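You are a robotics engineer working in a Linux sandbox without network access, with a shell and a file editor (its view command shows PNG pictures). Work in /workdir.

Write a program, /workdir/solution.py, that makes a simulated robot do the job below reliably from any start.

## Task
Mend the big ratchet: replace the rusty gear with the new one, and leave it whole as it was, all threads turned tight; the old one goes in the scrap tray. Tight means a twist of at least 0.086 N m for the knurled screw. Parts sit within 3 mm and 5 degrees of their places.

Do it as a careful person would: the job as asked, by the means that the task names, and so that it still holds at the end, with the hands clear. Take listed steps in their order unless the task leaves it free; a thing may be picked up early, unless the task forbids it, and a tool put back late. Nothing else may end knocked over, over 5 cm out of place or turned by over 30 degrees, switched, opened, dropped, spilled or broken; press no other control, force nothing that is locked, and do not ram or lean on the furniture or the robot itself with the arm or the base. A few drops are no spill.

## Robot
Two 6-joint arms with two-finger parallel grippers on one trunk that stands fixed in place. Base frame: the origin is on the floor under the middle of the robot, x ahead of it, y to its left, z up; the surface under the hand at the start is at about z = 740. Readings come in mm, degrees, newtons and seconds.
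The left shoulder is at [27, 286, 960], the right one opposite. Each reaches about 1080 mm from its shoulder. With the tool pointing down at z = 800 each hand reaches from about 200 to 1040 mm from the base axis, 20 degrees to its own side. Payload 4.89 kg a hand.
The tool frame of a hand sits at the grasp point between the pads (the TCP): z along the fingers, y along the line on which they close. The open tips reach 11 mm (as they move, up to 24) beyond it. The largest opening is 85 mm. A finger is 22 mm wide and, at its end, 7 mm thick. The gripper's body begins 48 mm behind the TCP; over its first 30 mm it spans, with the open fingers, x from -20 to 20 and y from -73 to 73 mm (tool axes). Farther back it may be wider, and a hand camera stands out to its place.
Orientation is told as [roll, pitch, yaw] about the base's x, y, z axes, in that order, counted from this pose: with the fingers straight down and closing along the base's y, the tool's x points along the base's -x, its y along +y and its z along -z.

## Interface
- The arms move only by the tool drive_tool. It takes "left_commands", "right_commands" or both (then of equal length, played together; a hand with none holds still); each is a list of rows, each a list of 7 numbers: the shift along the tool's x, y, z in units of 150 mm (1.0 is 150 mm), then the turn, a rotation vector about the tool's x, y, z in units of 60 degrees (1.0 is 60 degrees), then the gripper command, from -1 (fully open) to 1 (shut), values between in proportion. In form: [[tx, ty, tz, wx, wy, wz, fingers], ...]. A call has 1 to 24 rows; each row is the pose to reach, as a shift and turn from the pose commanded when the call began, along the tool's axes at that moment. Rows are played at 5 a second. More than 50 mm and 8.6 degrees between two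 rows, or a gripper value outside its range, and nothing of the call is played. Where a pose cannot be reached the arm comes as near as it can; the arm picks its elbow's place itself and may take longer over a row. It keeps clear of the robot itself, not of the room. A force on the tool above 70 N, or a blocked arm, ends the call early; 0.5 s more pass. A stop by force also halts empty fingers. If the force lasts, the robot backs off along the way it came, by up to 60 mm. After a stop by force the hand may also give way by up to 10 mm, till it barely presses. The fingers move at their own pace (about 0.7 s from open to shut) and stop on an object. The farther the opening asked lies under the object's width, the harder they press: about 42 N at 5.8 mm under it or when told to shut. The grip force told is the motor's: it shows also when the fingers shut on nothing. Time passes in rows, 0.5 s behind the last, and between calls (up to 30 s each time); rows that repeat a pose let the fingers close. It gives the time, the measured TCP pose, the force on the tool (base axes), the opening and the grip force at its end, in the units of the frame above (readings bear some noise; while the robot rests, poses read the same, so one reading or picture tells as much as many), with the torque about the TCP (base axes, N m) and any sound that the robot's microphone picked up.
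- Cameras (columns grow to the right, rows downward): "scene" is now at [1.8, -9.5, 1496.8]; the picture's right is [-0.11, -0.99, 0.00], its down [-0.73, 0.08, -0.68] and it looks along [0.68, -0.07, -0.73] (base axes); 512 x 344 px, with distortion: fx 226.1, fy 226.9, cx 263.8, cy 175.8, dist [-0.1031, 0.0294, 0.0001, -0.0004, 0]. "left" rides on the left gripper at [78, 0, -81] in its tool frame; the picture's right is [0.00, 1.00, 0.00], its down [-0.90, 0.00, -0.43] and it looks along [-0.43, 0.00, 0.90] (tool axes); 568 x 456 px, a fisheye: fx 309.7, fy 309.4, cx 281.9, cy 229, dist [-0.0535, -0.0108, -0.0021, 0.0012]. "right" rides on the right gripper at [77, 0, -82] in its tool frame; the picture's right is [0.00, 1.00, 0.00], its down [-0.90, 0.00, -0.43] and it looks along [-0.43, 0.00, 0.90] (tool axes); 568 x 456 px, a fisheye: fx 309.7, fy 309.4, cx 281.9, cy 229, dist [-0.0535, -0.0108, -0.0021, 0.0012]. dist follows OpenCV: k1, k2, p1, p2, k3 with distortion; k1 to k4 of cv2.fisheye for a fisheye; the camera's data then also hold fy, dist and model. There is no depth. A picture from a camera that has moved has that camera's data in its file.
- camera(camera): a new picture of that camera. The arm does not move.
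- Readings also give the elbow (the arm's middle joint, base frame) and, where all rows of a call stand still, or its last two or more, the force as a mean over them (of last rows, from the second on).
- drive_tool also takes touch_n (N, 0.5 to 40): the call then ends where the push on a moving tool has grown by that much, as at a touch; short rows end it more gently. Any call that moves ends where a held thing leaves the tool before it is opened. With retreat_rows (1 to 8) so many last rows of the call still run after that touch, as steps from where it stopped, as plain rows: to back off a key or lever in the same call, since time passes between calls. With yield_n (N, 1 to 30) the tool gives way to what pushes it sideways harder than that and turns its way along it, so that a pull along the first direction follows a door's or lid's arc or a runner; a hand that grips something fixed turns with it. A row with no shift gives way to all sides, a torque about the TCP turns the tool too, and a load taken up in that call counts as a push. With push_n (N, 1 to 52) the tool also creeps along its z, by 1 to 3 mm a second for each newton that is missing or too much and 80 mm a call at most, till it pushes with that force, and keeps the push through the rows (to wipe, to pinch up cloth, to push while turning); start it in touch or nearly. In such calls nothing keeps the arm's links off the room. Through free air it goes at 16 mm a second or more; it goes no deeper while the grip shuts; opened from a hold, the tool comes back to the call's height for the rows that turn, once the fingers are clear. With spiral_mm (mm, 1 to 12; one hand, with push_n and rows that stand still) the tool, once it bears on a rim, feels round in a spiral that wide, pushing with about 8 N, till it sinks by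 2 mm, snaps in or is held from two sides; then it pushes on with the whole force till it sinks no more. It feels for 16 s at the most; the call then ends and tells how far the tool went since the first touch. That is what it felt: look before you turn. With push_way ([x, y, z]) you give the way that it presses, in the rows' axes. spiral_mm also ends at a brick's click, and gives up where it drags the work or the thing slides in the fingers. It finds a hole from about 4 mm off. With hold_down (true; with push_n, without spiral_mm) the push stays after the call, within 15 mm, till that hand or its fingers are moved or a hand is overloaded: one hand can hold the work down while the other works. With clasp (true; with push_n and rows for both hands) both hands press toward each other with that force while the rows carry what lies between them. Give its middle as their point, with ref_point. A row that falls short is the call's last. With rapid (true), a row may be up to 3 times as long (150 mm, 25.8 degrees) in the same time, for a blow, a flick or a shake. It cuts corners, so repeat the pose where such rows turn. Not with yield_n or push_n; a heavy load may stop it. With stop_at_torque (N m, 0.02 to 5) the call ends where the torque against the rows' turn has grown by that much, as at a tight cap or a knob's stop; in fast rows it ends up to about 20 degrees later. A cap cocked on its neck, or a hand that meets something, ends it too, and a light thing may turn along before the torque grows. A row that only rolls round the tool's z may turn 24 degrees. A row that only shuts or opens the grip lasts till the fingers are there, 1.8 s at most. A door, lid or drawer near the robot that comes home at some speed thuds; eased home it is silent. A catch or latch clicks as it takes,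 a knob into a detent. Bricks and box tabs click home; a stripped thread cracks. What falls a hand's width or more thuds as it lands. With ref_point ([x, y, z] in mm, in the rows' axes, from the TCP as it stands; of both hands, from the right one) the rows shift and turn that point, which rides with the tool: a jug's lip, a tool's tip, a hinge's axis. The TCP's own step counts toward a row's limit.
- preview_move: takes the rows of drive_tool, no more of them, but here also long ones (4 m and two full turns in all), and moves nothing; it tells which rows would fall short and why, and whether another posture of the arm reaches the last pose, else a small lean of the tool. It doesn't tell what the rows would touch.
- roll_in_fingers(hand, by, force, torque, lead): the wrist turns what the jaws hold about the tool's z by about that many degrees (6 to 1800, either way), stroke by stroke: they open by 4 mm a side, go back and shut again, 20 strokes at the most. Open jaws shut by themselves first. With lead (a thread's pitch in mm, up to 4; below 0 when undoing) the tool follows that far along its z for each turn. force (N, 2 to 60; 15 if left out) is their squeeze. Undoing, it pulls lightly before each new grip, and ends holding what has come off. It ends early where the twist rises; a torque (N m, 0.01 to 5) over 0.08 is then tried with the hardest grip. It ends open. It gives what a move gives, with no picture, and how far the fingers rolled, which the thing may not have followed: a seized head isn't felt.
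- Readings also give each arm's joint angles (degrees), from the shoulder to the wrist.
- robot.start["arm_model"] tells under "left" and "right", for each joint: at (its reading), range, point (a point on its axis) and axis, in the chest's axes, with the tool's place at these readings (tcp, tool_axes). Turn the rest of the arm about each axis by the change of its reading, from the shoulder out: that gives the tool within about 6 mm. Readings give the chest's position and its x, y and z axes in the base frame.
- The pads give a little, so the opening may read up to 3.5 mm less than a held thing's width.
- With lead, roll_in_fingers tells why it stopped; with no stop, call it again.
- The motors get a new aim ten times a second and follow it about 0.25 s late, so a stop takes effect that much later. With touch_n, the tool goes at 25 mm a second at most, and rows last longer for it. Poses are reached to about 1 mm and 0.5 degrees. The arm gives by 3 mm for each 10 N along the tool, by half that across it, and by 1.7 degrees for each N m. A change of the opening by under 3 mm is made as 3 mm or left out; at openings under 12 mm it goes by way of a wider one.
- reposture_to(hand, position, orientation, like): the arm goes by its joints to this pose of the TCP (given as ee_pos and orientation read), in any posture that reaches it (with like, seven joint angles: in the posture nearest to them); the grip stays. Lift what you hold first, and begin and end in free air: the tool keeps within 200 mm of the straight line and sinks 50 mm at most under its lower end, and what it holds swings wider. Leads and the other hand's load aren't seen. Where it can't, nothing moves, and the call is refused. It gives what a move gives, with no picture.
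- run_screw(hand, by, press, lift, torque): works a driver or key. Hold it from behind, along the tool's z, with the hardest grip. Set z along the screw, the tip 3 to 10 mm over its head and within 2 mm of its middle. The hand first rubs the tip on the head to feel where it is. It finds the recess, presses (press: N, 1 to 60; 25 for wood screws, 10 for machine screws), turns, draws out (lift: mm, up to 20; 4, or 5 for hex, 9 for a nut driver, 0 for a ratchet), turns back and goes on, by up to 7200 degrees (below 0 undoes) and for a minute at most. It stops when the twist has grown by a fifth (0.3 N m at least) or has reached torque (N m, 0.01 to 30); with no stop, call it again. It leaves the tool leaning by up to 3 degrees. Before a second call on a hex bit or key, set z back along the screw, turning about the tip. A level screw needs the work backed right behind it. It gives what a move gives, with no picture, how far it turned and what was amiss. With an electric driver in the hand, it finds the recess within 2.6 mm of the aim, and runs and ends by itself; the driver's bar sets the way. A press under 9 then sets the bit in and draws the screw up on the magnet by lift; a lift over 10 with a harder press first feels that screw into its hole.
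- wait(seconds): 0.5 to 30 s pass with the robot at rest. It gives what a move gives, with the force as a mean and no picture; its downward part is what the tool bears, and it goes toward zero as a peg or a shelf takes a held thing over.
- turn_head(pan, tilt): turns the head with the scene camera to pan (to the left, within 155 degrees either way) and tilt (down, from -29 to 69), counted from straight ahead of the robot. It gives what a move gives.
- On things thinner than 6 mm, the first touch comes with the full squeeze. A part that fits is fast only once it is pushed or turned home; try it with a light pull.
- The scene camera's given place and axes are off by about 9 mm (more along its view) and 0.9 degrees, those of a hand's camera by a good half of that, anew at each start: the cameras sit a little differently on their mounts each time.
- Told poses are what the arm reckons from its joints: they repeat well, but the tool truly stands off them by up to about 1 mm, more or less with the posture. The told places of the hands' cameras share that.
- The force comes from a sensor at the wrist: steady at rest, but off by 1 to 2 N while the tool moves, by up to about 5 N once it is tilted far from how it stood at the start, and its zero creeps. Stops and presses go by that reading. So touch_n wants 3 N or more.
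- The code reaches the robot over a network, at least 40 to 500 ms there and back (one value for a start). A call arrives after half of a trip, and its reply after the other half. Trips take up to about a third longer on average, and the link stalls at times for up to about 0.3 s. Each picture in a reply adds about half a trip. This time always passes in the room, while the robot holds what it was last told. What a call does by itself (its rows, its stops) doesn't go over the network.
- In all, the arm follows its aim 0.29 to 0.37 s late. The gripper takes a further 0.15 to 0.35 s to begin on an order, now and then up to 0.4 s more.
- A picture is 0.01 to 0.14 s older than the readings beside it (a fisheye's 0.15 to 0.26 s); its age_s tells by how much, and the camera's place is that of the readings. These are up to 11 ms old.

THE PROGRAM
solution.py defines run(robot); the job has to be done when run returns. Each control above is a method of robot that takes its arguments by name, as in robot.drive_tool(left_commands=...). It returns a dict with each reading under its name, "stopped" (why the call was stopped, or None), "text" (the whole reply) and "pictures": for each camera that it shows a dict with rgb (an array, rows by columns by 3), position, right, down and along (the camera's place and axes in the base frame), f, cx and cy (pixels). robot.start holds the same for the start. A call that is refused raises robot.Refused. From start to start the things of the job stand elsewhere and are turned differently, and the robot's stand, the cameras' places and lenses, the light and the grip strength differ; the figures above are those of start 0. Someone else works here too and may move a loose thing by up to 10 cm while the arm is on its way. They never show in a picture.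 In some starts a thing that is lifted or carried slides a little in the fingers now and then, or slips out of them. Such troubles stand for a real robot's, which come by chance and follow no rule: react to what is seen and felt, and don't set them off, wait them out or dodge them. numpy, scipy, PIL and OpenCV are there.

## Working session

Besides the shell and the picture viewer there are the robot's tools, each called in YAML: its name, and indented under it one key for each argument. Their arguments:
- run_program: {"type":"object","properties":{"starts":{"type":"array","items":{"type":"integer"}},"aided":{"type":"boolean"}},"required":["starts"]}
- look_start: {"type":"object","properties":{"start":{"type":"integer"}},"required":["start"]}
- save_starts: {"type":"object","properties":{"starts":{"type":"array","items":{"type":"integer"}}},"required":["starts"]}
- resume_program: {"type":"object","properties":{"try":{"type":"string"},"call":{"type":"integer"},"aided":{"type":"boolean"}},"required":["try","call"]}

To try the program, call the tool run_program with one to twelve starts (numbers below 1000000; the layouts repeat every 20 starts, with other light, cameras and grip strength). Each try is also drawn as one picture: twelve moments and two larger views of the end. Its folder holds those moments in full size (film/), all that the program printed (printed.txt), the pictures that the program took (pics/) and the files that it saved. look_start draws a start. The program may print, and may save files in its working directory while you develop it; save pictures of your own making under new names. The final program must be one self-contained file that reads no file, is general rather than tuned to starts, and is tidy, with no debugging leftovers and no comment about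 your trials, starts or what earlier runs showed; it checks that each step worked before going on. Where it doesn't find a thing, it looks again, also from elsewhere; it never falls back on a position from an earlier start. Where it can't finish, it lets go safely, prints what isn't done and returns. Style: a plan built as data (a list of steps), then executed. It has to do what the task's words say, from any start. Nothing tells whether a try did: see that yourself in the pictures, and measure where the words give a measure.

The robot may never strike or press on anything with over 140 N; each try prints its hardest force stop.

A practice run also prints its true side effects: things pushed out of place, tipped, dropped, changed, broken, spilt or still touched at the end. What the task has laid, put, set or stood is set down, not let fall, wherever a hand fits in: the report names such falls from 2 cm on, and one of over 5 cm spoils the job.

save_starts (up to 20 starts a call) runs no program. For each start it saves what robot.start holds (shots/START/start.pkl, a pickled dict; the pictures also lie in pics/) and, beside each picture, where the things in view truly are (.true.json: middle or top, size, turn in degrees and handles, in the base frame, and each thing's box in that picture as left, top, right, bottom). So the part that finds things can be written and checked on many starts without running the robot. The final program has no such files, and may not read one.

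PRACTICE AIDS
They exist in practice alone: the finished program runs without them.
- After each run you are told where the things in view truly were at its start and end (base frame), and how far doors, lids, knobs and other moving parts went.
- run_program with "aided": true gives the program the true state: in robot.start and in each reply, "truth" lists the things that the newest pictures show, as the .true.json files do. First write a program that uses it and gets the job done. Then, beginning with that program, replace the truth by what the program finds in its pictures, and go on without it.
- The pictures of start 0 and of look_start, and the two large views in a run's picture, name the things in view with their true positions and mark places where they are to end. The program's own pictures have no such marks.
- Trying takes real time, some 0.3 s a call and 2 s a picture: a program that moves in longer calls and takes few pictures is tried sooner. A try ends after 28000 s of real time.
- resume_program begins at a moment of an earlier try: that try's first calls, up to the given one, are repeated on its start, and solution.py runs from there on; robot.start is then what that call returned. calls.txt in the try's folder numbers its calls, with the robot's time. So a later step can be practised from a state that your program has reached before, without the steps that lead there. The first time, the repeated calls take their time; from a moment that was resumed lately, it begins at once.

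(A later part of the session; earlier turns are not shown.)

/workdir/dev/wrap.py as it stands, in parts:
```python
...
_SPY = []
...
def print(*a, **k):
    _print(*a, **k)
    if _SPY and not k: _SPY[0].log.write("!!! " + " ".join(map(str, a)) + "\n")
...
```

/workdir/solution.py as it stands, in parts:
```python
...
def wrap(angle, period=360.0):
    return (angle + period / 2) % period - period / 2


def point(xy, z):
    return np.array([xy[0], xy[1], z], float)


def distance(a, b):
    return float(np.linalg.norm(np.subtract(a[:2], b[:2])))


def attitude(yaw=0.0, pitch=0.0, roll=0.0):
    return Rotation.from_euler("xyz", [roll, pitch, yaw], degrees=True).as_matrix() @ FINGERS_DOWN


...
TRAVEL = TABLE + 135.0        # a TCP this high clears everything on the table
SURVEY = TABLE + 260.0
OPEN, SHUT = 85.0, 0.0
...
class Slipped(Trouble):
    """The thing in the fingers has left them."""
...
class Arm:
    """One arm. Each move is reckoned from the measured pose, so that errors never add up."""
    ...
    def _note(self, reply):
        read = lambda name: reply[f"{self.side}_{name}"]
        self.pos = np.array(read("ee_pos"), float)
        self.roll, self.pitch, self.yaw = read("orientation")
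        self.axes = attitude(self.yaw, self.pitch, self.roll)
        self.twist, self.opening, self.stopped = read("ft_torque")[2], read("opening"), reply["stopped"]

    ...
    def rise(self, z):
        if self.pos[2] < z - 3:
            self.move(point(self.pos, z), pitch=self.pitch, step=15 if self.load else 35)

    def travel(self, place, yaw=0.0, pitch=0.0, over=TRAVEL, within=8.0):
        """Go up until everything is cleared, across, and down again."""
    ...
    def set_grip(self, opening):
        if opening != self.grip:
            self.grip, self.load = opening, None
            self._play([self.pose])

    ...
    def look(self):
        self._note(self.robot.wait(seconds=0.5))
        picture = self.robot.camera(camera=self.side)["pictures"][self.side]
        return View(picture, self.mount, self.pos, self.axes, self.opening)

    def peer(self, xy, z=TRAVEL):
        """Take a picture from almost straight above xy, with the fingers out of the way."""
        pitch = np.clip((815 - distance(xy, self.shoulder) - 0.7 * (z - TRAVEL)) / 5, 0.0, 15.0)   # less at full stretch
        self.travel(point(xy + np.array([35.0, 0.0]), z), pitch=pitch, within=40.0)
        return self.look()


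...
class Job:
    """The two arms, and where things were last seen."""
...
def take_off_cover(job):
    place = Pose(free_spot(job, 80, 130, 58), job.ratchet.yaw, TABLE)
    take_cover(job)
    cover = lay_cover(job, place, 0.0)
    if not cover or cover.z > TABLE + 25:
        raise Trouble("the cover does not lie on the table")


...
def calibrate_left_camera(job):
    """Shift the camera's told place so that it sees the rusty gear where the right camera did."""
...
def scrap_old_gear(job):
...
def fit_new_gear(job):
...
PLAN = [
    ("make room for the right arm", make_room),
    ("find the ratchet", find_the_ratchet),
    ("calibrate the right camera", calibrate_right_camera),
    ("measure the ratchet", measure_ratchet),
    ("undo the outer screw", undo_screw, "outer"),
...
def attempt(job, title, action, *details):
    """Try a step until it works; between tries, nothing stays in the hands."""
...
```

```bash
cd /workdir && for s in 25 31; do grep -A12 'torque grew' runs/019_start$s/log.txt | sed -E 's/\(righ?t? ?h?a?n?d?\)?:?//; s/; the commanded pose is [a-z ]*//' | cut -c1-230 | sed -E 's/p\[[^]]*\] //; s/F\[[^]]*\] //' ; done; echo; grep -E 'screw[12] ' runs/019_start25/log.txt | sed -n 2,22p | sed -E 's/p\[[^]]*\] //; s/F\[[^]]*\] //' | cut -c1-200
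```

```text
343 524.0 tighten_screw r 12{'stop_at_torque': 0.08} o[0.0, 0.2, -107.2] T-0.05 op16.8/30.6 2  the torque grew by the amount asked[screw2 630 -80 796 y-133 t0]
344 525.3 tighten_screw>regrip_screw>set_grip r 1 o[0.0, 0.2, -107.1] T0.0 op27.5/0.1 
345 527.1 tighten_screw>regrip_screw r 5 o[0.2, 0.2, 0.0] T0.0 op27.5/0.1 
346 528.6 tighten_screw>regrip_screw>take>set_grip r 1 o[0.1, 0.2, 0.1] T-0.03 op16.8/30.9 
347 529.5 tighten_screw r 1 o[0.1, 0.2, -15.5] T0.18 op16.8/30.7  [screw2 630 -80 796 y-148 t0]
348 530.3 tighten_screw r 1 o[0.1, 0.1, -23.6] T0.16 op16.8/30.9  [screw2 630 -80 796 y-150 t0]
349 531.2 tighten_screw r 1 o[0.1, 0.1, -31.8] T0.1 op16.8/30.0 
350 532.0 tighten_screw r 1 o[0.0, 0.1, -39.6] T0.16 op16.8/31.2 
351 532.9 tighten_screw r 1 o[0.0, 0.1, -47.6] T0.15 op16.8/30.8 
352 533.7 tighten_screw r 1 o[0.0, 0.1, -55.6] T0.1 op16.8/30.5  [screw2 630 -80 796 y-151 t0]
353 534.6 tighten_screw r 1 o[0.0, 0.1, -63.4] T0.16 op16.8/30.1 
354 535.9 tighten_screw>set_grip r 1 o[0.0, 0.1, -64.0] T-0.01 op27.5/0.0 
355 536.9 tighten_screw>reach_for_screw>rise r 2 o[0.0, 0.1, -64.0] T0.0 op27.5/0.0 
--
387 599.3 tighten_screw r 12{'stop_at_torque': 0.08} o[0.3, 0.1, -100.2] T-0.06 op16.8/30.5 2  the torque grew by the amount asked[screw1 630 -43 796 y-149 t0]
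388 600.5 tighten_screw>regrip_screw>set_grip r 1 o[0.4, 0.1, -100.1] T-0.02 op27.5/0.1 
389 602.2 tighten_screw>regrip_screw r 5 o[0.0, 0.2, 0.3] T0.0 op27.5/0.1 
390 603.0 tighten_screw>regrip_screw r 1 o[0.0, 0.2, -0.3] T0.01 op27.5/0.0 
391 604.3 tighten_screw>regrip_screw>take>set_grip r 1 o[0.0, 0.2, -0.3] T0.01 op16.8/30.9 
392 605.2 tighten_screw r 1 o[0.0, 0.2, -16.0] T0.12 op16.8/30.7  [screw1 630 -43 796 y-162 t0]
393 606.0 tighten_screw r 1 o[0.0, 0.2, -24.3] T0.08 op16.8/30.1  [screw1 630 -43 796 y-163 t0]
394 606.9 tighten_screw r 1 o[0.0, 0.2, -31.9] T0.15 op16.8/31.2  [screw1 630 -43 796 y-164 t0]
395 607.7 tighten_screw r 1 o[0.0, 0.2, -39.9] T0.14 op16.8/31.1  [screw1 630 -43 796 y-166 t0]
396 608.6 tighten_screw r 1 o[0.0, 0.2, -48.2] T0.08 op16.8/31.1 
397 609.5 tighten_screw r 1 o[0.0, 0.2, -56.0] T0.13 op16.8/30.8  [screw1 630 -43 796 y-167 t0]
398 610.3 tighten_screw r 1 o[0.0, 0.1, -64.2] T0.15 op16.8/31.0 
399 611.6 tighten_screw>set_grip r 1 o[0.0, 0.2, -64.2] T0.0 op27.5/0.1 
332 584.2 tighten_screw r 12{'stop_at_torque': 0.08} o[-0.1, 0.2, -110.3] T-0.08 op16.8/42.1 2  the torque grew by the amount asked[screw2 730 -30 796 y-154 t0]
333 585.7 tighten_screw>regrip_screw>set_grip r 1 o[-0.1, 0.2, -109.9] T0.0 op28.5/0.2  [new gear 730 60 795 y-89 t0]
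334 587.6 tighten_screw>regrip_screw r 5 o[0.0, 0.1, 0.4] T0.0 op28.5/0.1  [screw1 730 7 801 y80 t0]
335 588.7 tighten_screw>regrip_screw r 1 o[0.0, 0.1, -0.2] T-0.01 op28.5/0.1 
336 590.2 tighten_screw>regrip_screw>take>set_grip r 1 o[-0.1, 0.2, -0.2] T0.0 op16.8/41.7 
337 591.4 tighten_screw r 1 o[-0.3, 0.1, -15.7] T0.19 op16.8/41.9  [screw2 730 -30 796 y-167 t0]
338 592.7 tighten_screw r 2 o[0.1, 0.0, -24.0] T0.11 op16.8/42.3 
339 593.8 tighten_screw r 1 o[0.1, 0.2, -31.7] T0.13 op16.8/42.1 
340 595.2 tighten_screw r 1 o[0.2, 0.2, -40.1] T0.09 op16.8/42.0  [screw2 730 -30 796 y-168 t0]
341 596.5 tighten_screw r 1 o[0.2, 0.2, -47.9] T0.11 op16.8/42.3 
342 597.6 tighten_screw r 1 o[0.0, 0.3, -55.8] T0.15 op16.5/42.0 
343 599.0 tighten_screw r 2 o[0.0, -0.2, -63.8] T0.18 op16.8/42.3  [screw2 730 -30 796 y-169 t0]
344 600.9 tighten_screw>set_grip r 1 o[0.0, -0.2, -63.9] T0.0 op28.0/0.1 
--
377 673.0 tighten_screw r 12{'stop_at_torque': 0.08} o[-0.1, -0.1, -106.9] T-0.08 op16.8/42.2 2  the torque grew by the amount asked[screw1 730 7 796 y-151 t0]
378 674.4 tighten_screw>regrip_screw>set_grip r 1 o[-0.1, -0.1, -105.9] T-0.02 op28.5/0.0  [screw1 730 7 796 y-150 t0]
379 676.2 tighten_screw>regrip_screw r 5 o[0.0, -0.2, 0.3] T-0.02 op28.5/0.1  [new gear 730 60 794 y-89 t0]
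380 677.4 tighten_screw>regrip_screw r 1 o[0.0, -0.2, -0.3] T-0.03 op28.5/0.1 
381 679.1 tighten_screw>regrip_screw>take>set_grip r 1 o[0.0, -0.2, -0.2] T-0.01 op16.8/42.2  [new gear 730 60 795 y-89 t0]
382 680.3 tighten_screw r 1 o[0.0, -0.2, -16.1] T0.14 op16.8/42.0  [screw1 730 7 796 y-160 t0]
383 681.4 tighten_screw r 1 o[0.0, -0.1, -24.1] T0.12 op16.8/42.4  [screw1 730 7 796 y-161 t0]
384 682.5 tighten_screw r 1 o[0.0, -0.1, -31.8] T0.17 op16.8/41.4  [new gear 730 60 794 y-89 t0] [screw1 730 7 796 y-162 t0]
385 683.6 tighten_screw r 1 o[0.0, -0.1, -40.1] T0.12 op16.8/41.6  [new gear 730 60 795 y-89 t0]
386 684.8 tighten_screw r 1 o[0.0, -0.1, -48.3] T0.11 op16.8/41.8  [screw1 730 7 796 y-163 t0]
387 685.9 tighten_screw r 1 o[0.1, -0.1, -55.9] T0.24 op16.8/42.4  [new gear 730 60 794 y-89 t0]
388 687.0 tighten_screw r 1 o[0.1, -0.1, -64.0] T0.13 op16.8/41.3 
389 688.5 tighten_screw>set_grip r 1 o[0.1, -0.1, -64.6] T-0.01 op28.5/0.1  [new gear 730 60 795 y-89 t0]

51 64.7 undo_screw r 12 o[0.2, -0.1, 161.8] T-0.01 op16.8/30.2  [screw2 630 -80 798 y114 t0]
53 69.0 undo_screw>regrip_screw r 12 o[-0.3, -0.2, -120.2] T0.0 op28.5/0.0  [screw1 630 -43 796 y-89 t0]
55 71.2 undo_screw>regrip_screw>take>set_grip r 1 o[0.0, 0.2, -120.1] T-0.01 op16.8/30.7  [screw2 630 -80 798 y113 t0]
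56 74.2 undo_screw r 12 o[0.0, 0.3, 162.1] T-0.02 op16.8/30.9  [screw2 630 -80 799 y36 t0]
61 84.3 undo_screw r 12 o[-0.2, 0.6, 161.9] T0.01 op16.8/31.1  [screw2 630 -80 800 y-42 t0]
65 91.0 undo_screw>regrip_screw>take>set_grip r 1 o[0.2, -0.3, -120.1] T0.0 op16.8/30.6  [screw2 630 -80 800 y-43 t0]
66 94.0 undo_screw r 12 o[0.1, 0.0, 162.1] T0.0 op16.8/31.1  [screw2 630 -80 800 y-121 t0]
71 103.6 undo_screw r 12 o[0.1, 0.1, 162.3] T0.0 op16.3/31.2  [screw2 630 -80 801 y161 t0]
75 112.6 undo_screw r 12 o[-0.2, 0.1, 162.3] T0.0 op16.8/31.4  [screw2 630 -80 802 y83 t0]
80 122.6 undo_screw r 12 o[-0.4, -0.1, 162.0] T0.0 op16.3/30.7  [screw2 630 -80 803 y5 t0]
81 124.1 undo_screw>holds_fast r 4{'touch_n': 5.0} o[0.1, 0.0, 161.9] T-0.01 op16.3/30.7  [screw2 630 -80 806 y5 t0]
82 125.2 undo_screw>holds_fast r 2 o[0.1, 0.0, 161.9] T0.01 op16.3/30.6  [screw2 630 -80 802 y5 t0]
94 144.8 undo_screw r 12 o[-0.1, 0.1, 162.0] T0.01 op16.8/30.7  [screw1 630 -43 797 y-168 t0]
95 146.1 undo_screw>regrip_screw>set_grip r 1 o[-0.1, 0.1, 162.0] T0.01 op27.5/0.1  [screw1 630 -43 797 y-167 t0]
99 155.4 undo_screw r 12 o[0.1, -0.2, 161.8] T0.02 op16.8/30.6  [screw1 630 -43 798 y114 t0]
104 165.7 undo_screw r 12 o[0.1, 0.0, 161.8] T0.01 op16.8/31.1  [screw1 630 -43 799 y35 t0]
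109 175.6 undo_screw r 12 o[-0.2, 0.0, 162.0] T-0.01 op16.8/30.6  [screw1 630 -43 800 y-43 t0]
111 179.9 undo_screw>regrip_screw r 12 o[-0.1, 0.1, -120.3] T0.0 op28.5/0.0  [screw2 630 -80 802 y19 t0]
114 185.1 undo_screw r 12 o[-0.1, 0.1, 162.1] T-0.01 op16.8/30.3  [screw1 630 -43 800 y-121 t0]
119 195.0 undo_screw r 12 o[0.1, -0.1, 161.7] T0.01 op16.8/30.5  [screw1 630 -43 801 y160 t0]
124 204.6 undo_screw r 12 o[0.1, -0.1, 162.0] T0.0 op16.8/31.1  [screw1 630 -43 802 y81 t0]
```

```bash
cd /workdir && cat > dev/drop.py <<'E'

# ---- development: deliberate drops
import os as _os
_RNG = np.random.default_rng(int.from_bytes(_os.urandom(4), "little"))
_ARM = {"left": None}      # distance still to be carried before the drop
_play0 = Arm._play
def _play(self, poses, **options):
    todo = _ARM.get("todo")
    if todo is None or not self.load or (_ARM.get("width") and _ARM["width"] != self.load):
        return _play0(self, poses, **options)
    last = self.pos
    for k, pose in enumerate(poses):
        todo -= np.linalg.norm(pose[:3] - last); last = pose[:3]
        if todo <= 0:
            rows = []
            for j, pose in enumerate(poses[:k + 2]):
                turn = Rotation.from_matrix(self.axes.T @ attitude(*pose[3:])).as_rotvec(degrees=True)
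                rows.append([*map(float, self.axes.T @ (pose[:3] - self.pos) / 150), *map(float, turn / 60), 1.0 if j < k else 1 - 2 * (self.load + 6) / OPEN])
            rows += [rows[-1]] * 2
            self._note(self.robot.drive_tool(**{f"{self.side}_commands": rows[:24]}))
            print("DROP of width", self.load, "at", self.pos)
            _ARM["todo"] = None; self.load = None
            self._note(self.robot.wait(seconds=2.0))
            raise Slipped("it slipped out of the fingers")
    _ARM["todo"] = todo
    return _play0(self, poses, **options)
Arm._play = _play
def _known(): return _SPY[0].known
def _state():
    return " ".join("[%s %g %g %g y%g t%g]" % (n, *v) for n, v in _known().items() if "block" not in n and "tray" not in n)
E
cat > dev/x2.py <<'E'

def _survey(job, arm, names):
    arm.rise(TRAVEL); arm.set_grip(OPEN)
    arm.travel(point(job.ratchet.xy + (-100, 0), SURVEY), pitch=8.0, within=80); arm.look()
    print("AFTER", _state())
    for n in names:
        x, y, z, _, _ = _known()[n]
        if z < 700: continue
        xy = np.array([x, y]) + _RNG.normal(0, 4, 2)
        with contextlib.suppress(Trouble):
            arm.peer(xy, TRAVEL + 10)
            for yaw in (-30, 30):
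                arm.travel(point(xy, TRAVEL - 15), yaw, over=TRAVEL - 15); arm.look()
    arm.travel(arm.rest)
def _real_run(robot):
    job = Job(robot)
    for step in PLAN[:6]: attempt(job, *step)
    print("G", job.ratchet.xy)
    _ARM["todo"] = d = _RNG.uniform(20, 260); print("cover after", d)
    try: take_off_cover(job)
    except Trouble as t: print(t)
    _survey(job, job.right, ["cover", "screw1", "screw2"])
    k = _known()["cover"]
    if distance(k, job.ratchet.xy) > 75 and k[2] < 790:
        calibrate_left_camera(job)
        _ARM["todo"] = d = _RNG.uniform(25, 200); print("rusty after", d)
        try: scrap_old_gear(job)
        except Trouble as t: print(t)
        _survey(job, job.left, ["rusty gear"])
    _ARM["todo"] = d = _RNG.uniform(10, 170); print("new after", d)
    try: fit_new_gear(job)
    except Trouble as t: print(t)
    _survey(job, job.right, ["new gear"])
E
cat > dev/build.sh <<'E'
#!/bin/bash
cd /workdir
cat src/p[0-9]_*.py > solution.py
if [ "$1" = dev ]; then cat dev/wrap.py >> solution.py; shift; for f in "$@"; do cat "$f" >> solution.py; done; fi
python3 -m py_compile solution.py && wc -l solution.py
E
dev/build.sh dev dev/drop.py dev/x2.py
```

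```text
1037 solution.py
```

run_program:
  starts: [40,41,42,44,46,47,48,52,54,55,57,58]
  aided: true

```text
start 40: the program ran to its end; ended at 259 s after 154 calls; force stops 0; side effects: none; picture: runs/020_start40/film.png
truly, at the start (base frame, mm): new gear middle [573.0, -103.0, 771.0], turned -9.0 degrees; ratchet cover middle [730.0, -127.0, 797.0], turned -90.0 degrees; knurled screw middle [730.0, -143.0, 796.0], turned -90.0 degrees; knurled screw middle [730.0, -180.0, 796.0], turned -90.0 degrees; rusty gear middle [730.0, -90.0, 794.0], turned -90.0 degrees; scrap top [678.0, 71.0, 744.0], turned -66.0 degrees; screw block middle [615.0, -340.0, 750.0], turned -90.0 degrees; scrap tray middle [678.0, 71.0, 756.0], turned -66.0 degrees; gear block middle [605.0, -220.0, 746.0], turned -90.0 degrees
truly, at the end (base frame, mm): new gear middle [573.0, -103.0, 772.0], turned -9.0 degrees; ratchet cover middle [625.0, -132.0, 750.0], turned -119.0 degrees; knurled screw middle [648.0, -166.0, 749.0], turned 61.0 degrees; knurled screw middle [599.0, -178.0, 752.0], turned -65.0 degrees; rusty gear middle [730.0, -90.0, 795.0], turned -90.0 degrees; scrap top [678.0, 71.0, 744.0], turned -66.0 degrees; gear block middle [599.0, -234.0, 746.0], turned -79.0 degrees; scrap tray middle [678.0, 71.0, 756.0], turned -66.0 degrees; screw block middle [615.0, -340.0, 750.0], turned -90.0 degrees; leaflet middle [951.0, -106.0, 873.0], turned -102.0 degrees
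G [730.2 -90.2]
cover after 164.1958920874943
DROP of width 38.6 at [569.2 -89.1 861.3]
it slipped out of the fingers
AFTER [new gear 573 -103 772 y-9 t0] [ratchet cover 625 -132 750 y-119 t177] [screw1 648 -166 749 y61 t90] [screw2 599 -178 752 y-65 t180] [rusty gear 730 -90 795 y-90 t0]
Traceback (most recent call last):
  File "solution.py", line 972, in run
    try: _real_run(spy)
         ~~~~~~~~~^^^^^
  File "solution.py", line 1026, in _real_run
    _survey(job, job.right, ["cover", "screw1", "screw2"])
    ~~~~~~~^^^^^^^^^^^^^^^^^^^^^^^^^^^^^^^^^^^^^^^^^^^^^^^
  File "solution.py", line 1011, in _survey
    x, y, z, _, _ = _known()[n]
                    ~~~~~~~~^^^
KeyError: 'cover'
calls 154

start 41: the program ran to its end; ended at 271 s after 152 calls; force stops 0; side effects: none; picture: runs/020_start41/film.png
truly, at the start (base frame, mm): new gear middle [755.0, -177.0, 771.0], turned 87.0 degrees; ratchet cover middle [680.0, -77.0, 797.0], turned -90.0 degrees; knurled screw middle [680.0, -93.0, 796.0], turned -90.0 degrees; knurled screw middle [680.0, -130.0, 796.0], turned -90.0 degrees; rusty gear middle [680.0, -40.0, 794.0], turned -90.0 degrees; scrap top [654.0, 181.0, 744.0], turned -104.0 degrees; scrap tray middle [654.0, 181.0, 756.0], turned -104.0 degrees; screw block middle [565.0, -290.0, 750.0], turned -90.0 degrees; gear block middle [555.0, -170.0, 746.0], turned -90.0 degrees; leaflet middle [920.0, -123.0, 873.0], turned -96.0 degrees
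truly, at the end (base frame, mm): new gear middle [755.0, -177.0, 771.0], turned 87.0 degrees; ratchet cover middle [617.0, -50.0, 757.0], turned -99.0 degrees; knurled screw middle [611.0, -66.0, 756.0], turned -59.0 degrees; knurled screw middle [570.0, -36.0, 749.0], turned 52.0 degrees; rusty gear middle [680.0, -39.0, 795.0], turned -90.0 degrees; scrap top [654.0, 181.0, 744.0], turned -104.0 degrees; gear block middle [555.0, -170.0, 746.0], turned -90.0 degrees; scrap tray middle [654.0, 181.0, 756.0], turned -104.0 degrees; screw block middle [565.0, -290.0, 750.0], turned -90.0 degrees; leaflet middle [920.0, -123.0, 873.0], turned -96.0 degrees
G [680.6 -40.1]
cover after 79.63812993621502
DROP of width 38.6 at [621.1 -19.7 861.8]
it slipped out of the fingers
AFTER [new gear 755 -177 771 y87 t0] [ratchet cover 617 -50 757 y-99 t27] [screw1 611 -66 756 y-59 t51] [screw2 570 -36 749 y52 t90] [rusty gear 680 -39 795 y-90 t0]
Traceback (most recent call last):
  File "solution.py", line 972, in run
    try: _real_run(spy)
         ~~~~~~~~~^^^^^
  File "solution.py", line 1026, in _real_run
    _survey(job, job.right, ["cover", "screw1", "screw2"])
    ~~~~~~~^^^^^^^^^^^^^^^^^^^^^^^^^^^^^^^^^^^^^^^^^^^^^^^
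  File "solution.py", line 1011, in _survey
    x, y, z, _, _ = _known()[n]
                    ~~~~~~~~^^^
KeyError: 'cover'
calls 152

start 42: the program ran to its end; ended at 286 s after 160 calls; force stops 0; side effects: none; picture: runs/020_start42/film.png
truly, at the start (base frame, mm): new gear middle [518.0, -77.0, 771.0], turned -72.0 degrees; ratchet cover middle [730.0, -27.0, 797.0], turned -90.0 degrees; knurled screw middle [730.0, -43.0, 796.0], turned -90.0 degrees; knurled screw middle [730.0, -80.0, 796.0], turned -90.0 degrees; rusty gear middle [730.0, 10.0, 794.0], turned -90.0 degrees; scrap top [823.0, 171.0, 744.0], turned -110.0 degrees; screw block middle [615.0, -240.0, 750.0], turned -90.0 degrees; gear block middle [605.0, -120.0, 746.0], turned -90.0 degrees; scrap tray middle [823.0, 171.0, 756.0], turned -110.0 degrees
truly, at the end (base frame, mm): new gear middle [518.0, -77.0, 771.0], turned -72.0 degrees; ratchet cover middle [667.0, 1.0, 757.0], turned -99.0 degrees; knurled screw middle [662.0, -15.0, 756.0], turned 17.0 degrees; knurled screw middle [596.0, -74.0, 747.0], turned 50.0 degrees; rusty gear middle [730.0, 10.0, 794.0], turned -91.0 degrees; scrap top [823.0, 171.0, 744.0], turned -110.0 degrees; gear block middle [605.0, -120.0, 746.0], turned -90.0 degrees; screw block middle [615.0, -240.0, 750.0], turned -90.0 degrees; scrap tray middle [823.0, 171.0, 756.0], turned -110.0 degrees; leaflet middle [947.0, -164.0, 873.0], turned -78.0 degrees
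G [730.2  10.5]
cover after 58.06479920406822
DROP of width 38.6 at [685.1  31.9 862.8]
it slipped out of the fingers
AFTER [new gear 518 -77 771 y-72 t0] [ratchet cover 667 1 757 y-99 t28] [screw1 662 -15 756 y17 t50] [screw2 596 -74 747 y50 t68] [rusty gear 730 10 794 y-91 t0]
Traceback (most recent call last):
  File "solution.py", line 972, in run
    try: _real_run(spy)
         ~~~~~~~~~^^^^^
  File "solution.py", line 1026, in _real_run
    _survey(job, job.right, ["cover", "screw1", "screw2"])
    ~~~~~~~^^^^^^^^^^^^^^^^^^^^^^^^^^^^^^^^^^^^^^^^^^^^^^^
  File "solution.py", line 1011, in _survey
    x, y, z, _, _ = _known()[n]
                    ~~~~~~~~^^^
KeyError: 'cover'
calls 160

start 44: the program ran to its end; ended at 307 s after 159 calls; force stops 0; side effects: none; picture: runs/020_start44/film.png
truly, at the start (base frame, mm): new gear middle [579.0, -32.0, 771.0], turned 129.0 degrees; ratchet cover middle [680.0, -77.0, 797.0], turned -90.0 degrees; knurled screw middle [680.0, -93.0, 796.0], turned -90.0 degrees; knurled screw middle [680.0, -130.0, 796.0], turned -90.0 degrees; rusty gear middle [680.0, -40.0, 794.0], turned -90.0 degrees; scrap top [698.0, 127.0, 744.0], turned -92.0 degrees; scrap tray middle [698.0, 127.0, 756.0], turned -92.0 degrees; screw block middle [565.0, -290.0, 750.0], turned -90.0 degrees; gear block middle [555.0, -170.0, 746.0], turned -90.0 degrees; leaflet middle [921.0, -196.0, 873.0], turned -90.0 degrees
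truly, at the end (base frame, mm): new gear middle [575.0, -31.0, 771.0], turned 133.0 degrees; ratchet cover middle [611.0, -68.0, 756.0], turned -85.0 degrees; knurled screw middle [607.0, -84.0, 753.0], turned -114.0 degrees; knurled screw middle [568.0, -121.0, 747.0], turned 47.0 degrees; rusty gear middle [680.0, -40.0, 795.0], turned -90.0 degrees; scrap top [698.0, 127.0, 744.0], turned -92.0 degrees; gear block middle [555.0, -170.0, 746.0], turned -90.0 degrees; scrap tray middle [698.0, 127.0, 756.0], turned -92.0 degrees; screw block middle [565.0, -290.0, 750.0], turned -90.0 degrees; leaflet middle [921.0, -196.0, 873.0], turned -90.0 degrees
G [679.3 -40.2]
cover after 81.95982700919029
DROP of width 38.6 at [613.3 -27.3 862.6]
it slipped out of the fingers
AFTER [new gear 575 -31 771 y133 t0] [ratchet cover 611 -68 756 y-85 t131] [screw1 607 -84 753 y-114 t115] [screw2 568 -121 747 y47 t68] [rusty gear 680 -40 795 y-90 t0]
Traceback (most recent call last):
  File "solution.py", line 972, in run
    try: _real_run(spy)
         ~~~~~~~~~^^^^^
  File "solution.py", line 1026, in _real_run
    _survey(job, job.right, ["cover", "screw1", "screw2"])
    ~~~~~~~^^^^^^^^^^^^^^^^^^^^^^^^^^^^^^^^^^^^^^^^^^^^^^^
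  File "solution.py", line 1011, in _survey
    x, y, z, _, _ = _known()[n]
                    ~~~~~~~~^^^
KeyError: 'cover'
calls 159

start 46: the program ran to its end; ended at 272 s after 159 calls; force stops 0; side effects: none; picture: runs/020_start46/film.png
truly, at the start (base frame, mm): new gear middle [709.0, -50.0, 771.0], turned -128.0 degrees; ratchet cover middle [630.0, 73.0, 797.0], turned -90.0 degrees; knurled screw middle [630.0, 57.0, 796.0], turned -90.0 degrees; knurled screw middle [630.0, 20.0, 796.0], turned -90.0 degrees; rusty gear middle [630.0, 110.0, 794.0], turned -90.0 degrees; scrap top [642.0, 264.0, 744.0], turned -94.0 degrees; screw block middle [515.0, -140.0, 750.0], turned -90.0 degrees; gear block middle [505.0, -20.0, 746.0], turned -90.0 degrees; scrap tray middle [642.0, 264.0, 756.0], turned -94.0 degrees; leaflet middle [879.0, 30.0, 873.0], turned -92.0 degrees
truly, at the end (base frame, mm): new gear middle [709.0, -50.0, 771.0], turned -128.0 degrees; ratchet cover middle [502.0, 114.0, 747.0], turned -90.0 degrees; knurled screw middle [499.0, 111.0, 754.0], turned 9.0 degrees; knurled screw middle [503.0, 55.0, 751.0], turned 10.0 degrees; rusty gear middle [630.0, 110.0, 795.0], turned -90.0 degrees; scrap top [642.0, 264.0, 744.0], turned -94.0 degrees; gear block middle [505.0, -20.0, 746.0], turned -90.0 degrees; scrap tray middle [642.0, 264.0, 756.0], turned -94.0 degrees; screw block middle [515.0, -140.0, 750.0], turned -90.0 degrees; leaflet middle [879.0, 30.0, 873.0], turned -92.0 degrees
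G [630.6 110.6]
cover after 230.4913405075575
DROP of width 38.6 at [502.8 149.7 800.1]
it slipped out of the fingers
AFTER [new gear 709 -50 771 y-128 t0] [ratchet cover 502 114 747 y-90 t0] [screw1 499 111 754 y9 t90] [screw2 503 55 751 y10 t42] [rusty gear 630 110 795 y-90 t0]
Traceback (most recent call last):
  File "solution.py", line 972, in run
    try: _real_run(spy)
         ~~~~~~~~~^^^^^
  File "solution.py", line 1026, in _real_run
    _survey(job, job.right, ["cover", "screw1", "screw2"])
    ~~~~~~~^^^^^^^^^^^^^^^^^^^^^^^^^^^^^^^^^^^^^^^^^^^^^^^
  File "solution.py", line 1011, in _survey
    x, y, z, _, _ = _known()[n]
                    ~~~~~~~~^^^
KeyError: 'cover'
calls 159

start 47: the program ran to its end; ended at 283 s after 155 calls; force stops 0; side effects: none; picture: runs/020_start47/film.png
truly, at the start (base frame, mm): new gear middle [516.0, 37.0, 771.0], turned -81.0 degrees; ratchet cover middle [630.0, 23.0, 797.0], turned -90.0 degrees; knurled screw middle [630.0, 7.0, 796.0], turned -90.0 degrees; knurled screw middle [630.0, -30.0, 796.0], turned -90.0 degrees; rusty gear middle [630.0, 60.0, 794.0], turned -90.0 degrees; scrap top [576.0, 247.0, 744.0], turned -65.0 degrees; scrap tray middle [576.0, 247.0, 756.0], turned -65.0 degrees; screw block middle [515.0, -190.0, 750.0], turned -90.0 degrees; gear block middle [505.0, -70.0, 746.0], turned -90.0 degrees; leaflet middle [808.0, 13.0, 873.0], turned -93.0 degrees
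truly, at the end (base frame, mm): new gear middle [516.0, 37.0, 771.0], turned -81.0 degrees; ratchet cover middle [442.0, 63.0, 747.0], turned -90.0 degrees; knurled screw middle [441.0, 42.0, 751.0], turned 5.0 degrees; knurled screw middle [442.0, -32.0, 752.0], turned -6.0 degrees; rusty gear middle [630.0, 60.0, 795.0], turned -90.0 degrees; scrap top [576.0, 247.0, 744.0], turned -65.0 degrees; gear block middle [505.0, -70.0, 746.0], turned -90.0 degrees; scrap tray middle [576.0, 247.0, 756.0], turned -65.0 degrees; leaflet middle [808.0, 13.0, 873.0], turned -93.0 degrees; screw block middle [515.0, -190.0, 750.0], turned -90.0 degrees
G [629.7  60. ]
cover after 250.89168899432
DROP of width 38.6 at [443.4  95.9 820.3]
it slipped out of the fingers
AFTER [new gear 516 37 771 y-81 t0] [ratchet cover 442 63 747 y-90 t0] [screw1 441 42 751 y5 t37] [screw2 442 -32 752 y-6 t180] [rusty gear 630 60 795 y-90 t0]
Traceback (most recent call last):
  File "solution.py", line 972, in run
    try: _real_run(spy)
         ~~~~~~~~~^^^^^
  File "solution.py", line 1026, in _real_run
    _survey(job, job.right, ["cover", "screw1", "screw2"])
    ~~~~~~~^^^^^^^^^^^^^^^^^^^^^^^^^^^^^^^^^^^^^^^^^^^^^^^
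  File "solution.py", line 1011, in _survey
    x, y, z, _, _ = _known()[n]
                    ~~~~~~~~^^^
KeyError: 'cover'
calls 155

start 48: the program ran to its end; ended at 263 s after 157 calls; force stops 0; side effects: none; picture: runs/020_start48/film.png
truly, at the start (base frame, mm): new gear middle [571.0, -31.0, 771.0], turned -36.0 degrees; ratchet cover middle [730.0, -27.0, 797.0], turned -90.0 degrees; knurled screw middle [730.0, -43.0, 796.0], turned -90.0 degrees; knurled screw middle [730.0, -80.0, 796.0], turned -90.0 degrees; rusty gear middle [730.0, 10.0, 794.0], turned -90.0 degrees; scrap top [711.0, 227.0, 744.0], turned -72.0 degrees; screw block middle [615.0, -240.0, 750.0], turned -90.0 degrees; gear block middle [605.0, -120.0, 746.0], turned -90.0 degrees; scrap tray middle [711.0, 227.0, 756.0], turned -72.0 degrees
truly, at the end (base frame, mm): new gear middle [571.0, -31.0, 771.0], turned -36.0 degrees; ratchet cover middle [600.0, 86.0, 747.0], turned -90.0 degrees; knurled screw middle [609.0, 84.0, 754.0], turned 0.0 degrees; knurled screw middle [620.0, -17.0, 752.0], turned -108.0 degrees; rusty gear middle [730.0, 10.0, 795.0], turned -90.0 degrees; scrap top [711.0, 227.0, 744.0], turned -72.0 degrees; gear block middle [605.0, -120.0, 746.0], turned -90.0 degrees; scrap tray middle [711.0, 227.0, 756.0], turned -72.0 degrees; screw block middle [615.0, -240.0, 750.0], turned -90.0 degrees; leaflet middle [961.0, -158.0, 873.0], turned -88.0 degrees
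G [729.5  10.6]
cover after 252.1175585851227
DROP of width 38.6 at [598.2 122.6 799.7]
it slipped out of the fingers
AFTER [new gear 571 -31 771 y-36 t0] [ratchet cover 600 86 747 y-90 t0] [screw1 609 84 754 y0 t90] [screw2 620 -17 752 y-108 t180] [rusty gear 730 10 795 y-90 t0]
Traceback (most recent call last):
  File "solution.py", line 972, in run
    try: _real_run(spy)
         ~~~~~~~~~^^^^^
  File "solution.py", line 1026, in _real_run
    _survey(job, job.right, ["cover", "screw1", "screw2"])
    ~~~~~~~^^^^^^^^^^^^^^^^^^^^^^^^^^^^^^^^^^^^^^^^^^^^^^^
  File "solution.py", line 1011, in _survey
    x, y, z, _, _ = _known()[n]
                    ~~~~~~~~^^^
KeyError: 'cover'
calls 157

start 52: the program ran to its end; ended at 264 s after 156 calls; force stops 0; side effects: none; picture: runs/020_start52/film.png
truly, at the start (base frame, mm): new gear middle [512.0, -26.0, 771.0], turned -171.0 degrees; ratchet cover middle [730.0, -27.0, 797.0], turned -90.0 degrees; knurled screw middle [730.0, -43.0, 796.0], turned -90.0 degrees; knurled screw middle [730.0, -80.0, 796.0], turned -90.0 degrees; rusty gear middle [730.0, 10.0, 794.0], turned -90.0 degrees; scrap top [745.0, 234.0, 744.0], turned -53.0 degrees; screw block middle [615.0, -240.0, 750.0], turned -90.0 degrees; gear block middle [605.0, -120.0, 746.0], turned -90.0 degrees; leaflet middle [896.0, -120.0, 873.0], turned -89.0 degrees; scrap tray middle [745.0, 234.0, 756.0], turned -53.0 degrees
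truly, at the end (base frame, mm): new gear middle [512.0, -26.0, 771.0], turned -171.0 degrees; ratchet cover middle [606.0, 20.0, 747.0], turned -90.0 degrees; knurled screw middle [610.0, -2.0, 751.0], turned 14.0 degrees; knurled screw middle [607.0, -61.0, 749.0], turned -19.0 degrees; rusty gear middle [730.0, 10.0, 794.0], turned -90.0 degrees; scrap top [745.0, 234.0, 744.0], turned -53.0 degrees; gear block middle [605.0, -120.0, 746.0], turned -90.0 degrees; leaflet middle [896.0, -120.0, 873.0], turned -89.0 degrees; screw block middle [615.0, -240.0, 750.0], turned -90.0 degrees; scrap tray middle [745.0, 234.0, 756.0], turned -53.0 degrees
G [729.9   9.9]
cover after 186.33160814580467
DROP of width 38.6 at [605.6  52.8 820.2]
it slipped out of the fingers
AFTER [new gear 512 -26 771 y-171 t0] [ratchet cover 606 20 747 y-90 t0] [screw1 610 -2 751 y14 t63] [screw2 607 -61 749 y-19 t90] [rusty gear 730 10 794 y-90 t0]
Traceback (most recent call last):
  File "solution.py", line 972, in run
    try: _real_run(spy)
         ~~~~~~~~~^^^^^
  File "solution.py", line 1026, in _real_run
    _survey(job, job.right, ["cover", "screw1", "screw2"])
    ~~~~~~~^^^^^^^^^^^^^^^^^^^^^^^^^^^^^^^^^^^^^^^^^^^^^^^
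  File "solution.py", line 1011, in _survey
    x, y, z, _, _ = _known()[n]
                    ~~~~~~~~^^^
KeyError: 'cover'
calls 156

start 54: the program ran to its end; ended at 319 s after 161 calls; force stops 0; side effects: none; picture: runs/020_start54/film.png
truly, at the start (base frame, mm): new gear middle [761.0, 5.0, 771.0], turned 55.0 degrees; ratchet cover middle [680.0, 73.0, 797.0], turned -90.0 degrees; knurled screw middle [680.0, 57.0, 796.0], turned -90.0 degrees; knurled screw middle [680.0, 20.0, 796.0], turned -90.0 degrees; rusty gear middle [680.0, 110.0, 794.0], turned -90.0 degrees; scrap top [651.0, 303.0, 744.0], turned -112.0 degrees; screw block middle [565.0, -140.0, 750.0], turned -90.0 degrees; scrap tray middle [651.0, 303.0, 756.0], turned -112.0 degrees; gear block middle [555.0, -20.0, 746.0], turned -90.0 degrees; leaflet middle [922.0, 6.0, 873.0], turned -91.0 degrees
truly, at the end (base frame, mm): new gear middle [761.0, 5.0, 771.0], turned 55.0 degrees; ratchet cover middle [557.0, 113.0, 747.0], turned -90.0 degrees; knurled screw middle [557.0, 97.0, 752.0], turned 4.0 degrees; knurled screw middle [557.0, 60.0, 752.0], turned 18.0 degrees; rusty gear middle [680.0, 110.0, 795.0], turned -90.0 degrees; scrap top [651.0, 303.0, 744.0], turned -112.0 degrees; gear block middle [555.0, -20.0, 746.0], turned -90.0 degrees; scrap tray middle [651.0, 303.0, 756.0], turned -112.0 degrees; screw block middle [565.0, -140.0, 750.0], turned -90.0 degrees; leaflet middle [922.0, 6.0, 873.0], turned -91.0 degrees
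G [681.  110.3]
cover after 251.04841726569134
DROP of width 38.6 at [557.9 148.8 777. ]
it slipped out of the fingers
AFTER [new gear 761 5 771 y55 t0] [ratchet cover 557 113 747 y-90 t0] [screw1 557 97 752 y4 t0] [screw2 557 60 752 y18 t0] [rusty gear 680 110 795 y-90 t0]
Traceback (most recent call last):
  File "solution.py", line 972, in run
    try: _real_run(spy)
         ~~~~~~~~~^^^^^
  File "solution.py", line 1026, in _real_run
    _survey(job, job.right, ["cover", "screw1", "screw2"])
    ~~~~~~~^^^^^^^^^^^^^^^^^^^^^^^^^^^^^^^^^^^^^^^^^^^^^^^
  File "solution.py", line 1011, in _survey
    x, y, z, _, _ = _known()[n]
                    ~~~~~~~~^^^
KeyError: 'cover'
calls 161

start 55: the program ran to its end; ended at 303 s after 159 calls; force stops 0; side effects: none; picture: runs/020_start55/film.png
truly, at the start (base frame, mm): new gear middle [665.0, -174.0, 779.0], turned -74.0 degrees; ratchet cover middle [780.0, -77.0, 797.0], turned -90.0 degrees; knurled screw middle [780.0, -93.0, 796.0], turned -90.0 degrees; knurled screw middle [780.0, -130.0, 796.0], turned -90.0 degrees; rusty gear middle [780.0, -40.0, 794.0], turned -90.0 degrees; scrap top [636.0, 10.0, 744.0], turned 91.0 degrees; screw block middle [665.0, -290.0, 750.0], turned -90.0 degrees; gear block middle [665.0, -174.0, 746.0], turned -74.0 degrees; scrap tray middle [636.0, 10.0, 756.0], turned 91.0 degrees
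truly, at the end (base frame, mm): new gear middle [665.0, -174.0, 779.0], turned -74.0 degrees; ratchet cover middle [711.0, -109.0, 764.0], turned -88.0 degrees; knurled screw middle [713.0, -127.0, 761.0], turned 12.0 degrees; knurled screw middle [698.0, -316.0, 749.0], turned 90.0 degrees; rusty gear middle [780.0, -40.0, 795.0], turned -90.0 degrees; scrap top [636.0, 10.0, 744.0], turned 91.0 degrees; scrap tray middle [636.0, 10.0, 756.0], turned 91.0 degrees; gear block middle [665.0, -174.0, 746.0], turned -74.0 degrees; screw block middle [665.0, -290.0, 750.0], turned -90.0 degrees; leaflet middle [1010.0, -201.0, 873.0], turned -80.0 degrees
G [779.7 -40.8]
cover after 106.90515531084549
DROP of width 38.6 at [694.2 -83.  862.5]
it slipped out of the fingers
AFTER [new gear 665 -174 779 y-74 t0] [ratchet cover 711 -109 764 y-88 t18] [screw1 713 -127 761 y12 t37] [screw2 698 -316 749 y90 t90] [rusty gear 780 -40 795 y-90 t0]
Traceback (most recent call last):
  File "solution.py", line 972, in run
    try: _real_run(spy)
         ~~~~~~~~~^^^^^
  File "solution.py", line 1026, in _real_run
    _survey(job, job.right, ["cover", "screw1", "screw2"])
    ~~~~~~~^^^^^^^^^^^^^^^^^^^^^^^^^^^^^^^^^^^^^^^^^^^^^^^
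  File "solution.py", line 1011, in _survey
    x, y, z, _, _ = _known()[n]
                    ~~~~~~~~^^^
KeyError: 'cover'
calls 159

start 57: the program ran to its end; ended at 280 s after 158 calls; force stops 0; side effects: none; picture: runs/020_start57/film.png
truly, at the start (base frame, mm): new gear middle [662.0, -10.0, 771.0], turned 135.0 degrees; ratchet cover middle [780.0, -127.0, 797.0], turned -90.0 degrees; knurled screw middle [780.0, -143.0, 796.0], turned -90.0 degrees; knurled screw middle [780.0, -180.0, 796.0], turned -90.0 degrees; rusty gear middle [780.0, -90.0, 794.0], turned -90.0 degrees; scrap top [895.0, 107.0, 744.0], turned -74.0 degrees; screw block middle [665.0, -340.0, 750.0], turned -90.0 degrees; gear block middle [655.0, -220.0, 746.0], turned -90.0 degrees
truly, at the end (base frame, mm): new gear middle [662.0, -10.0, 771.0], turned 135.0 degrees; ratchet cover middle [705.0, -102.0, 747.0], turned -93.0 degrees; knurled screw middle [613.0, 38.0, 749.0], turned 100.0 degrees; knurled screw middle [671.0, -121.0, 749.0], turned -75.0 degrees; rusty gear middle [780.0, -90.0, 794.0], turned -90.0 degrees; scrap top [895.0, 107.0, 744.0], turned -74.0 degrees; gear block middle [655.0, -220.0, 746.0], turned -90.0 degrees; screw block middle [665.0, -340.0, 750.0], turned -90.0 degrees; scrap tray middle [895.0, 107.0, 756.0], turned -74.0 degrees; leaflet middle [1006.0, -252.0, 873.0], turned -95.0 degrees
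G [780.2 -90.1]
cover after 108.16079243453741
DROP of width 38.6 at [685.4 -68.9 861.7]
it slipped out of the fingers
AFTER [new gear 662 -10 771 y135 t0] [ratchet cover 705 -102 747 y-93 t0] [screw1 613 38 749 y100 t90] [screw2 671 -121 749 y-75 t90] [rusty gear 780 -90 794 y-90 t0]
Traceback (most recent call last):
  File "solution.py", line 972, in run
    try: _real_run(spy)
         ~~~~~~~~~^^^^^
  File "solution.py", line 1026, in _real_run
    _survey(job, job.right, ["cover", "screw1", "screw2"])
    ~~~~~~~^^^^^^^^^^^^^^^^^^^^^^^^^^^^^^^^^^^^^^^^^^^^^^^
  File "solution.py", line 1011, in _survey
    x, y, z, _, _ = _known()[n]
                    ~~~~~~~~^^^
KeyError: 'cover'
calls 158

start 58: the program ran to its end; ended at 261 s after 154 calls; force stops 0; side effects: none; picture: runs/020_start58/film.png
truly, at the start (base frame, mm): new gear middle [809.0, 4.0, 771.0], turned 55.0 degrees; ratchet cover middle [730.0, -27.0, 797.0], turned -90.0 degrees; knurled screw middle [730.0, -43.0, 796.0], turned -90.0 degrees; knurled screw middle [730.0, -80.0, 796.0], turned -90.0 degrees; rusty gear middle [730.0, 10.0, 794.0], turned -90.0 degrees; scrap top [661.0, 157.0, 744.0], turned -100.0 degrees; screw block middle [615.0, -240.0, 750.0], turned -90.0 degrees; gear block middle [605.0, -120.0, 746.0], turned -90.0 degrees; scrap tray middle [661.0, 157.0, 756.0], turned -100.0 degrees
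truly, at the end (base frame, mm): new gear middle [809.0, 4.0, 771.0], turned 55.0 degrees; ratchet cover middle [675.0, -14.0, 762.0], turned -91.0 degrees; knurled screw middle [671.0, -31.0, 759.0], turned -24.0 degrees; knurled screw middle [565.0, 100.0, 749.0], turned -65.0 degrees; rusty gear middle [730.0, 10.0, 794.0], turned -90.0 degrees; scrap top [661.0, 157.0, 744.0], turned -100.0 degrees; gear block middle [605.0, -120.0, 746.0], turned -90.0 degrees; scrap tray middle [661.0, 157.0, 756.0], turned -100.0 degrees; screw block middle [615.0, -240.0, 750.0], turned -90.0 degrees; leaflet middle [974.0, -51.0, 873.0], turned -84.0 degrees
G [729.3   9.1]
cover after 78.0000300679805
DROP of width 38.6 at [663.6  22.3 861.7]
it slipped out of the fingers
AFTER [new gear 809 4 771 y55 t0] [ratchet cover 675 -14 762 y-91 t50] [screw1 671 -31 759 y-24 t75] [screw2 565 100 749 y-65 t90] [rusty gear 730 10 794 y-90 t0]
Traceback (most recent call last):
  File "solution.py", line 972, in run
    try: _real_run(spy)
         ~~~~~~~~~^^^^^
  File "solution.py", line 1026, in _real_run
    _survey(job, job.right, ["cover", "screw1", "screw2"])
    ~~~~~~~^^^^^^^^^^^^^^^^^^^^^^^^^^^^^^^^^^^^^^^^^^^^^^^
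  File "solution.py", line 1011, in _survey
    x, y, z, _, _ = _known()[n]
                    ~~~~~~~~^^^
KeyError: 'cover'
calls 154
```

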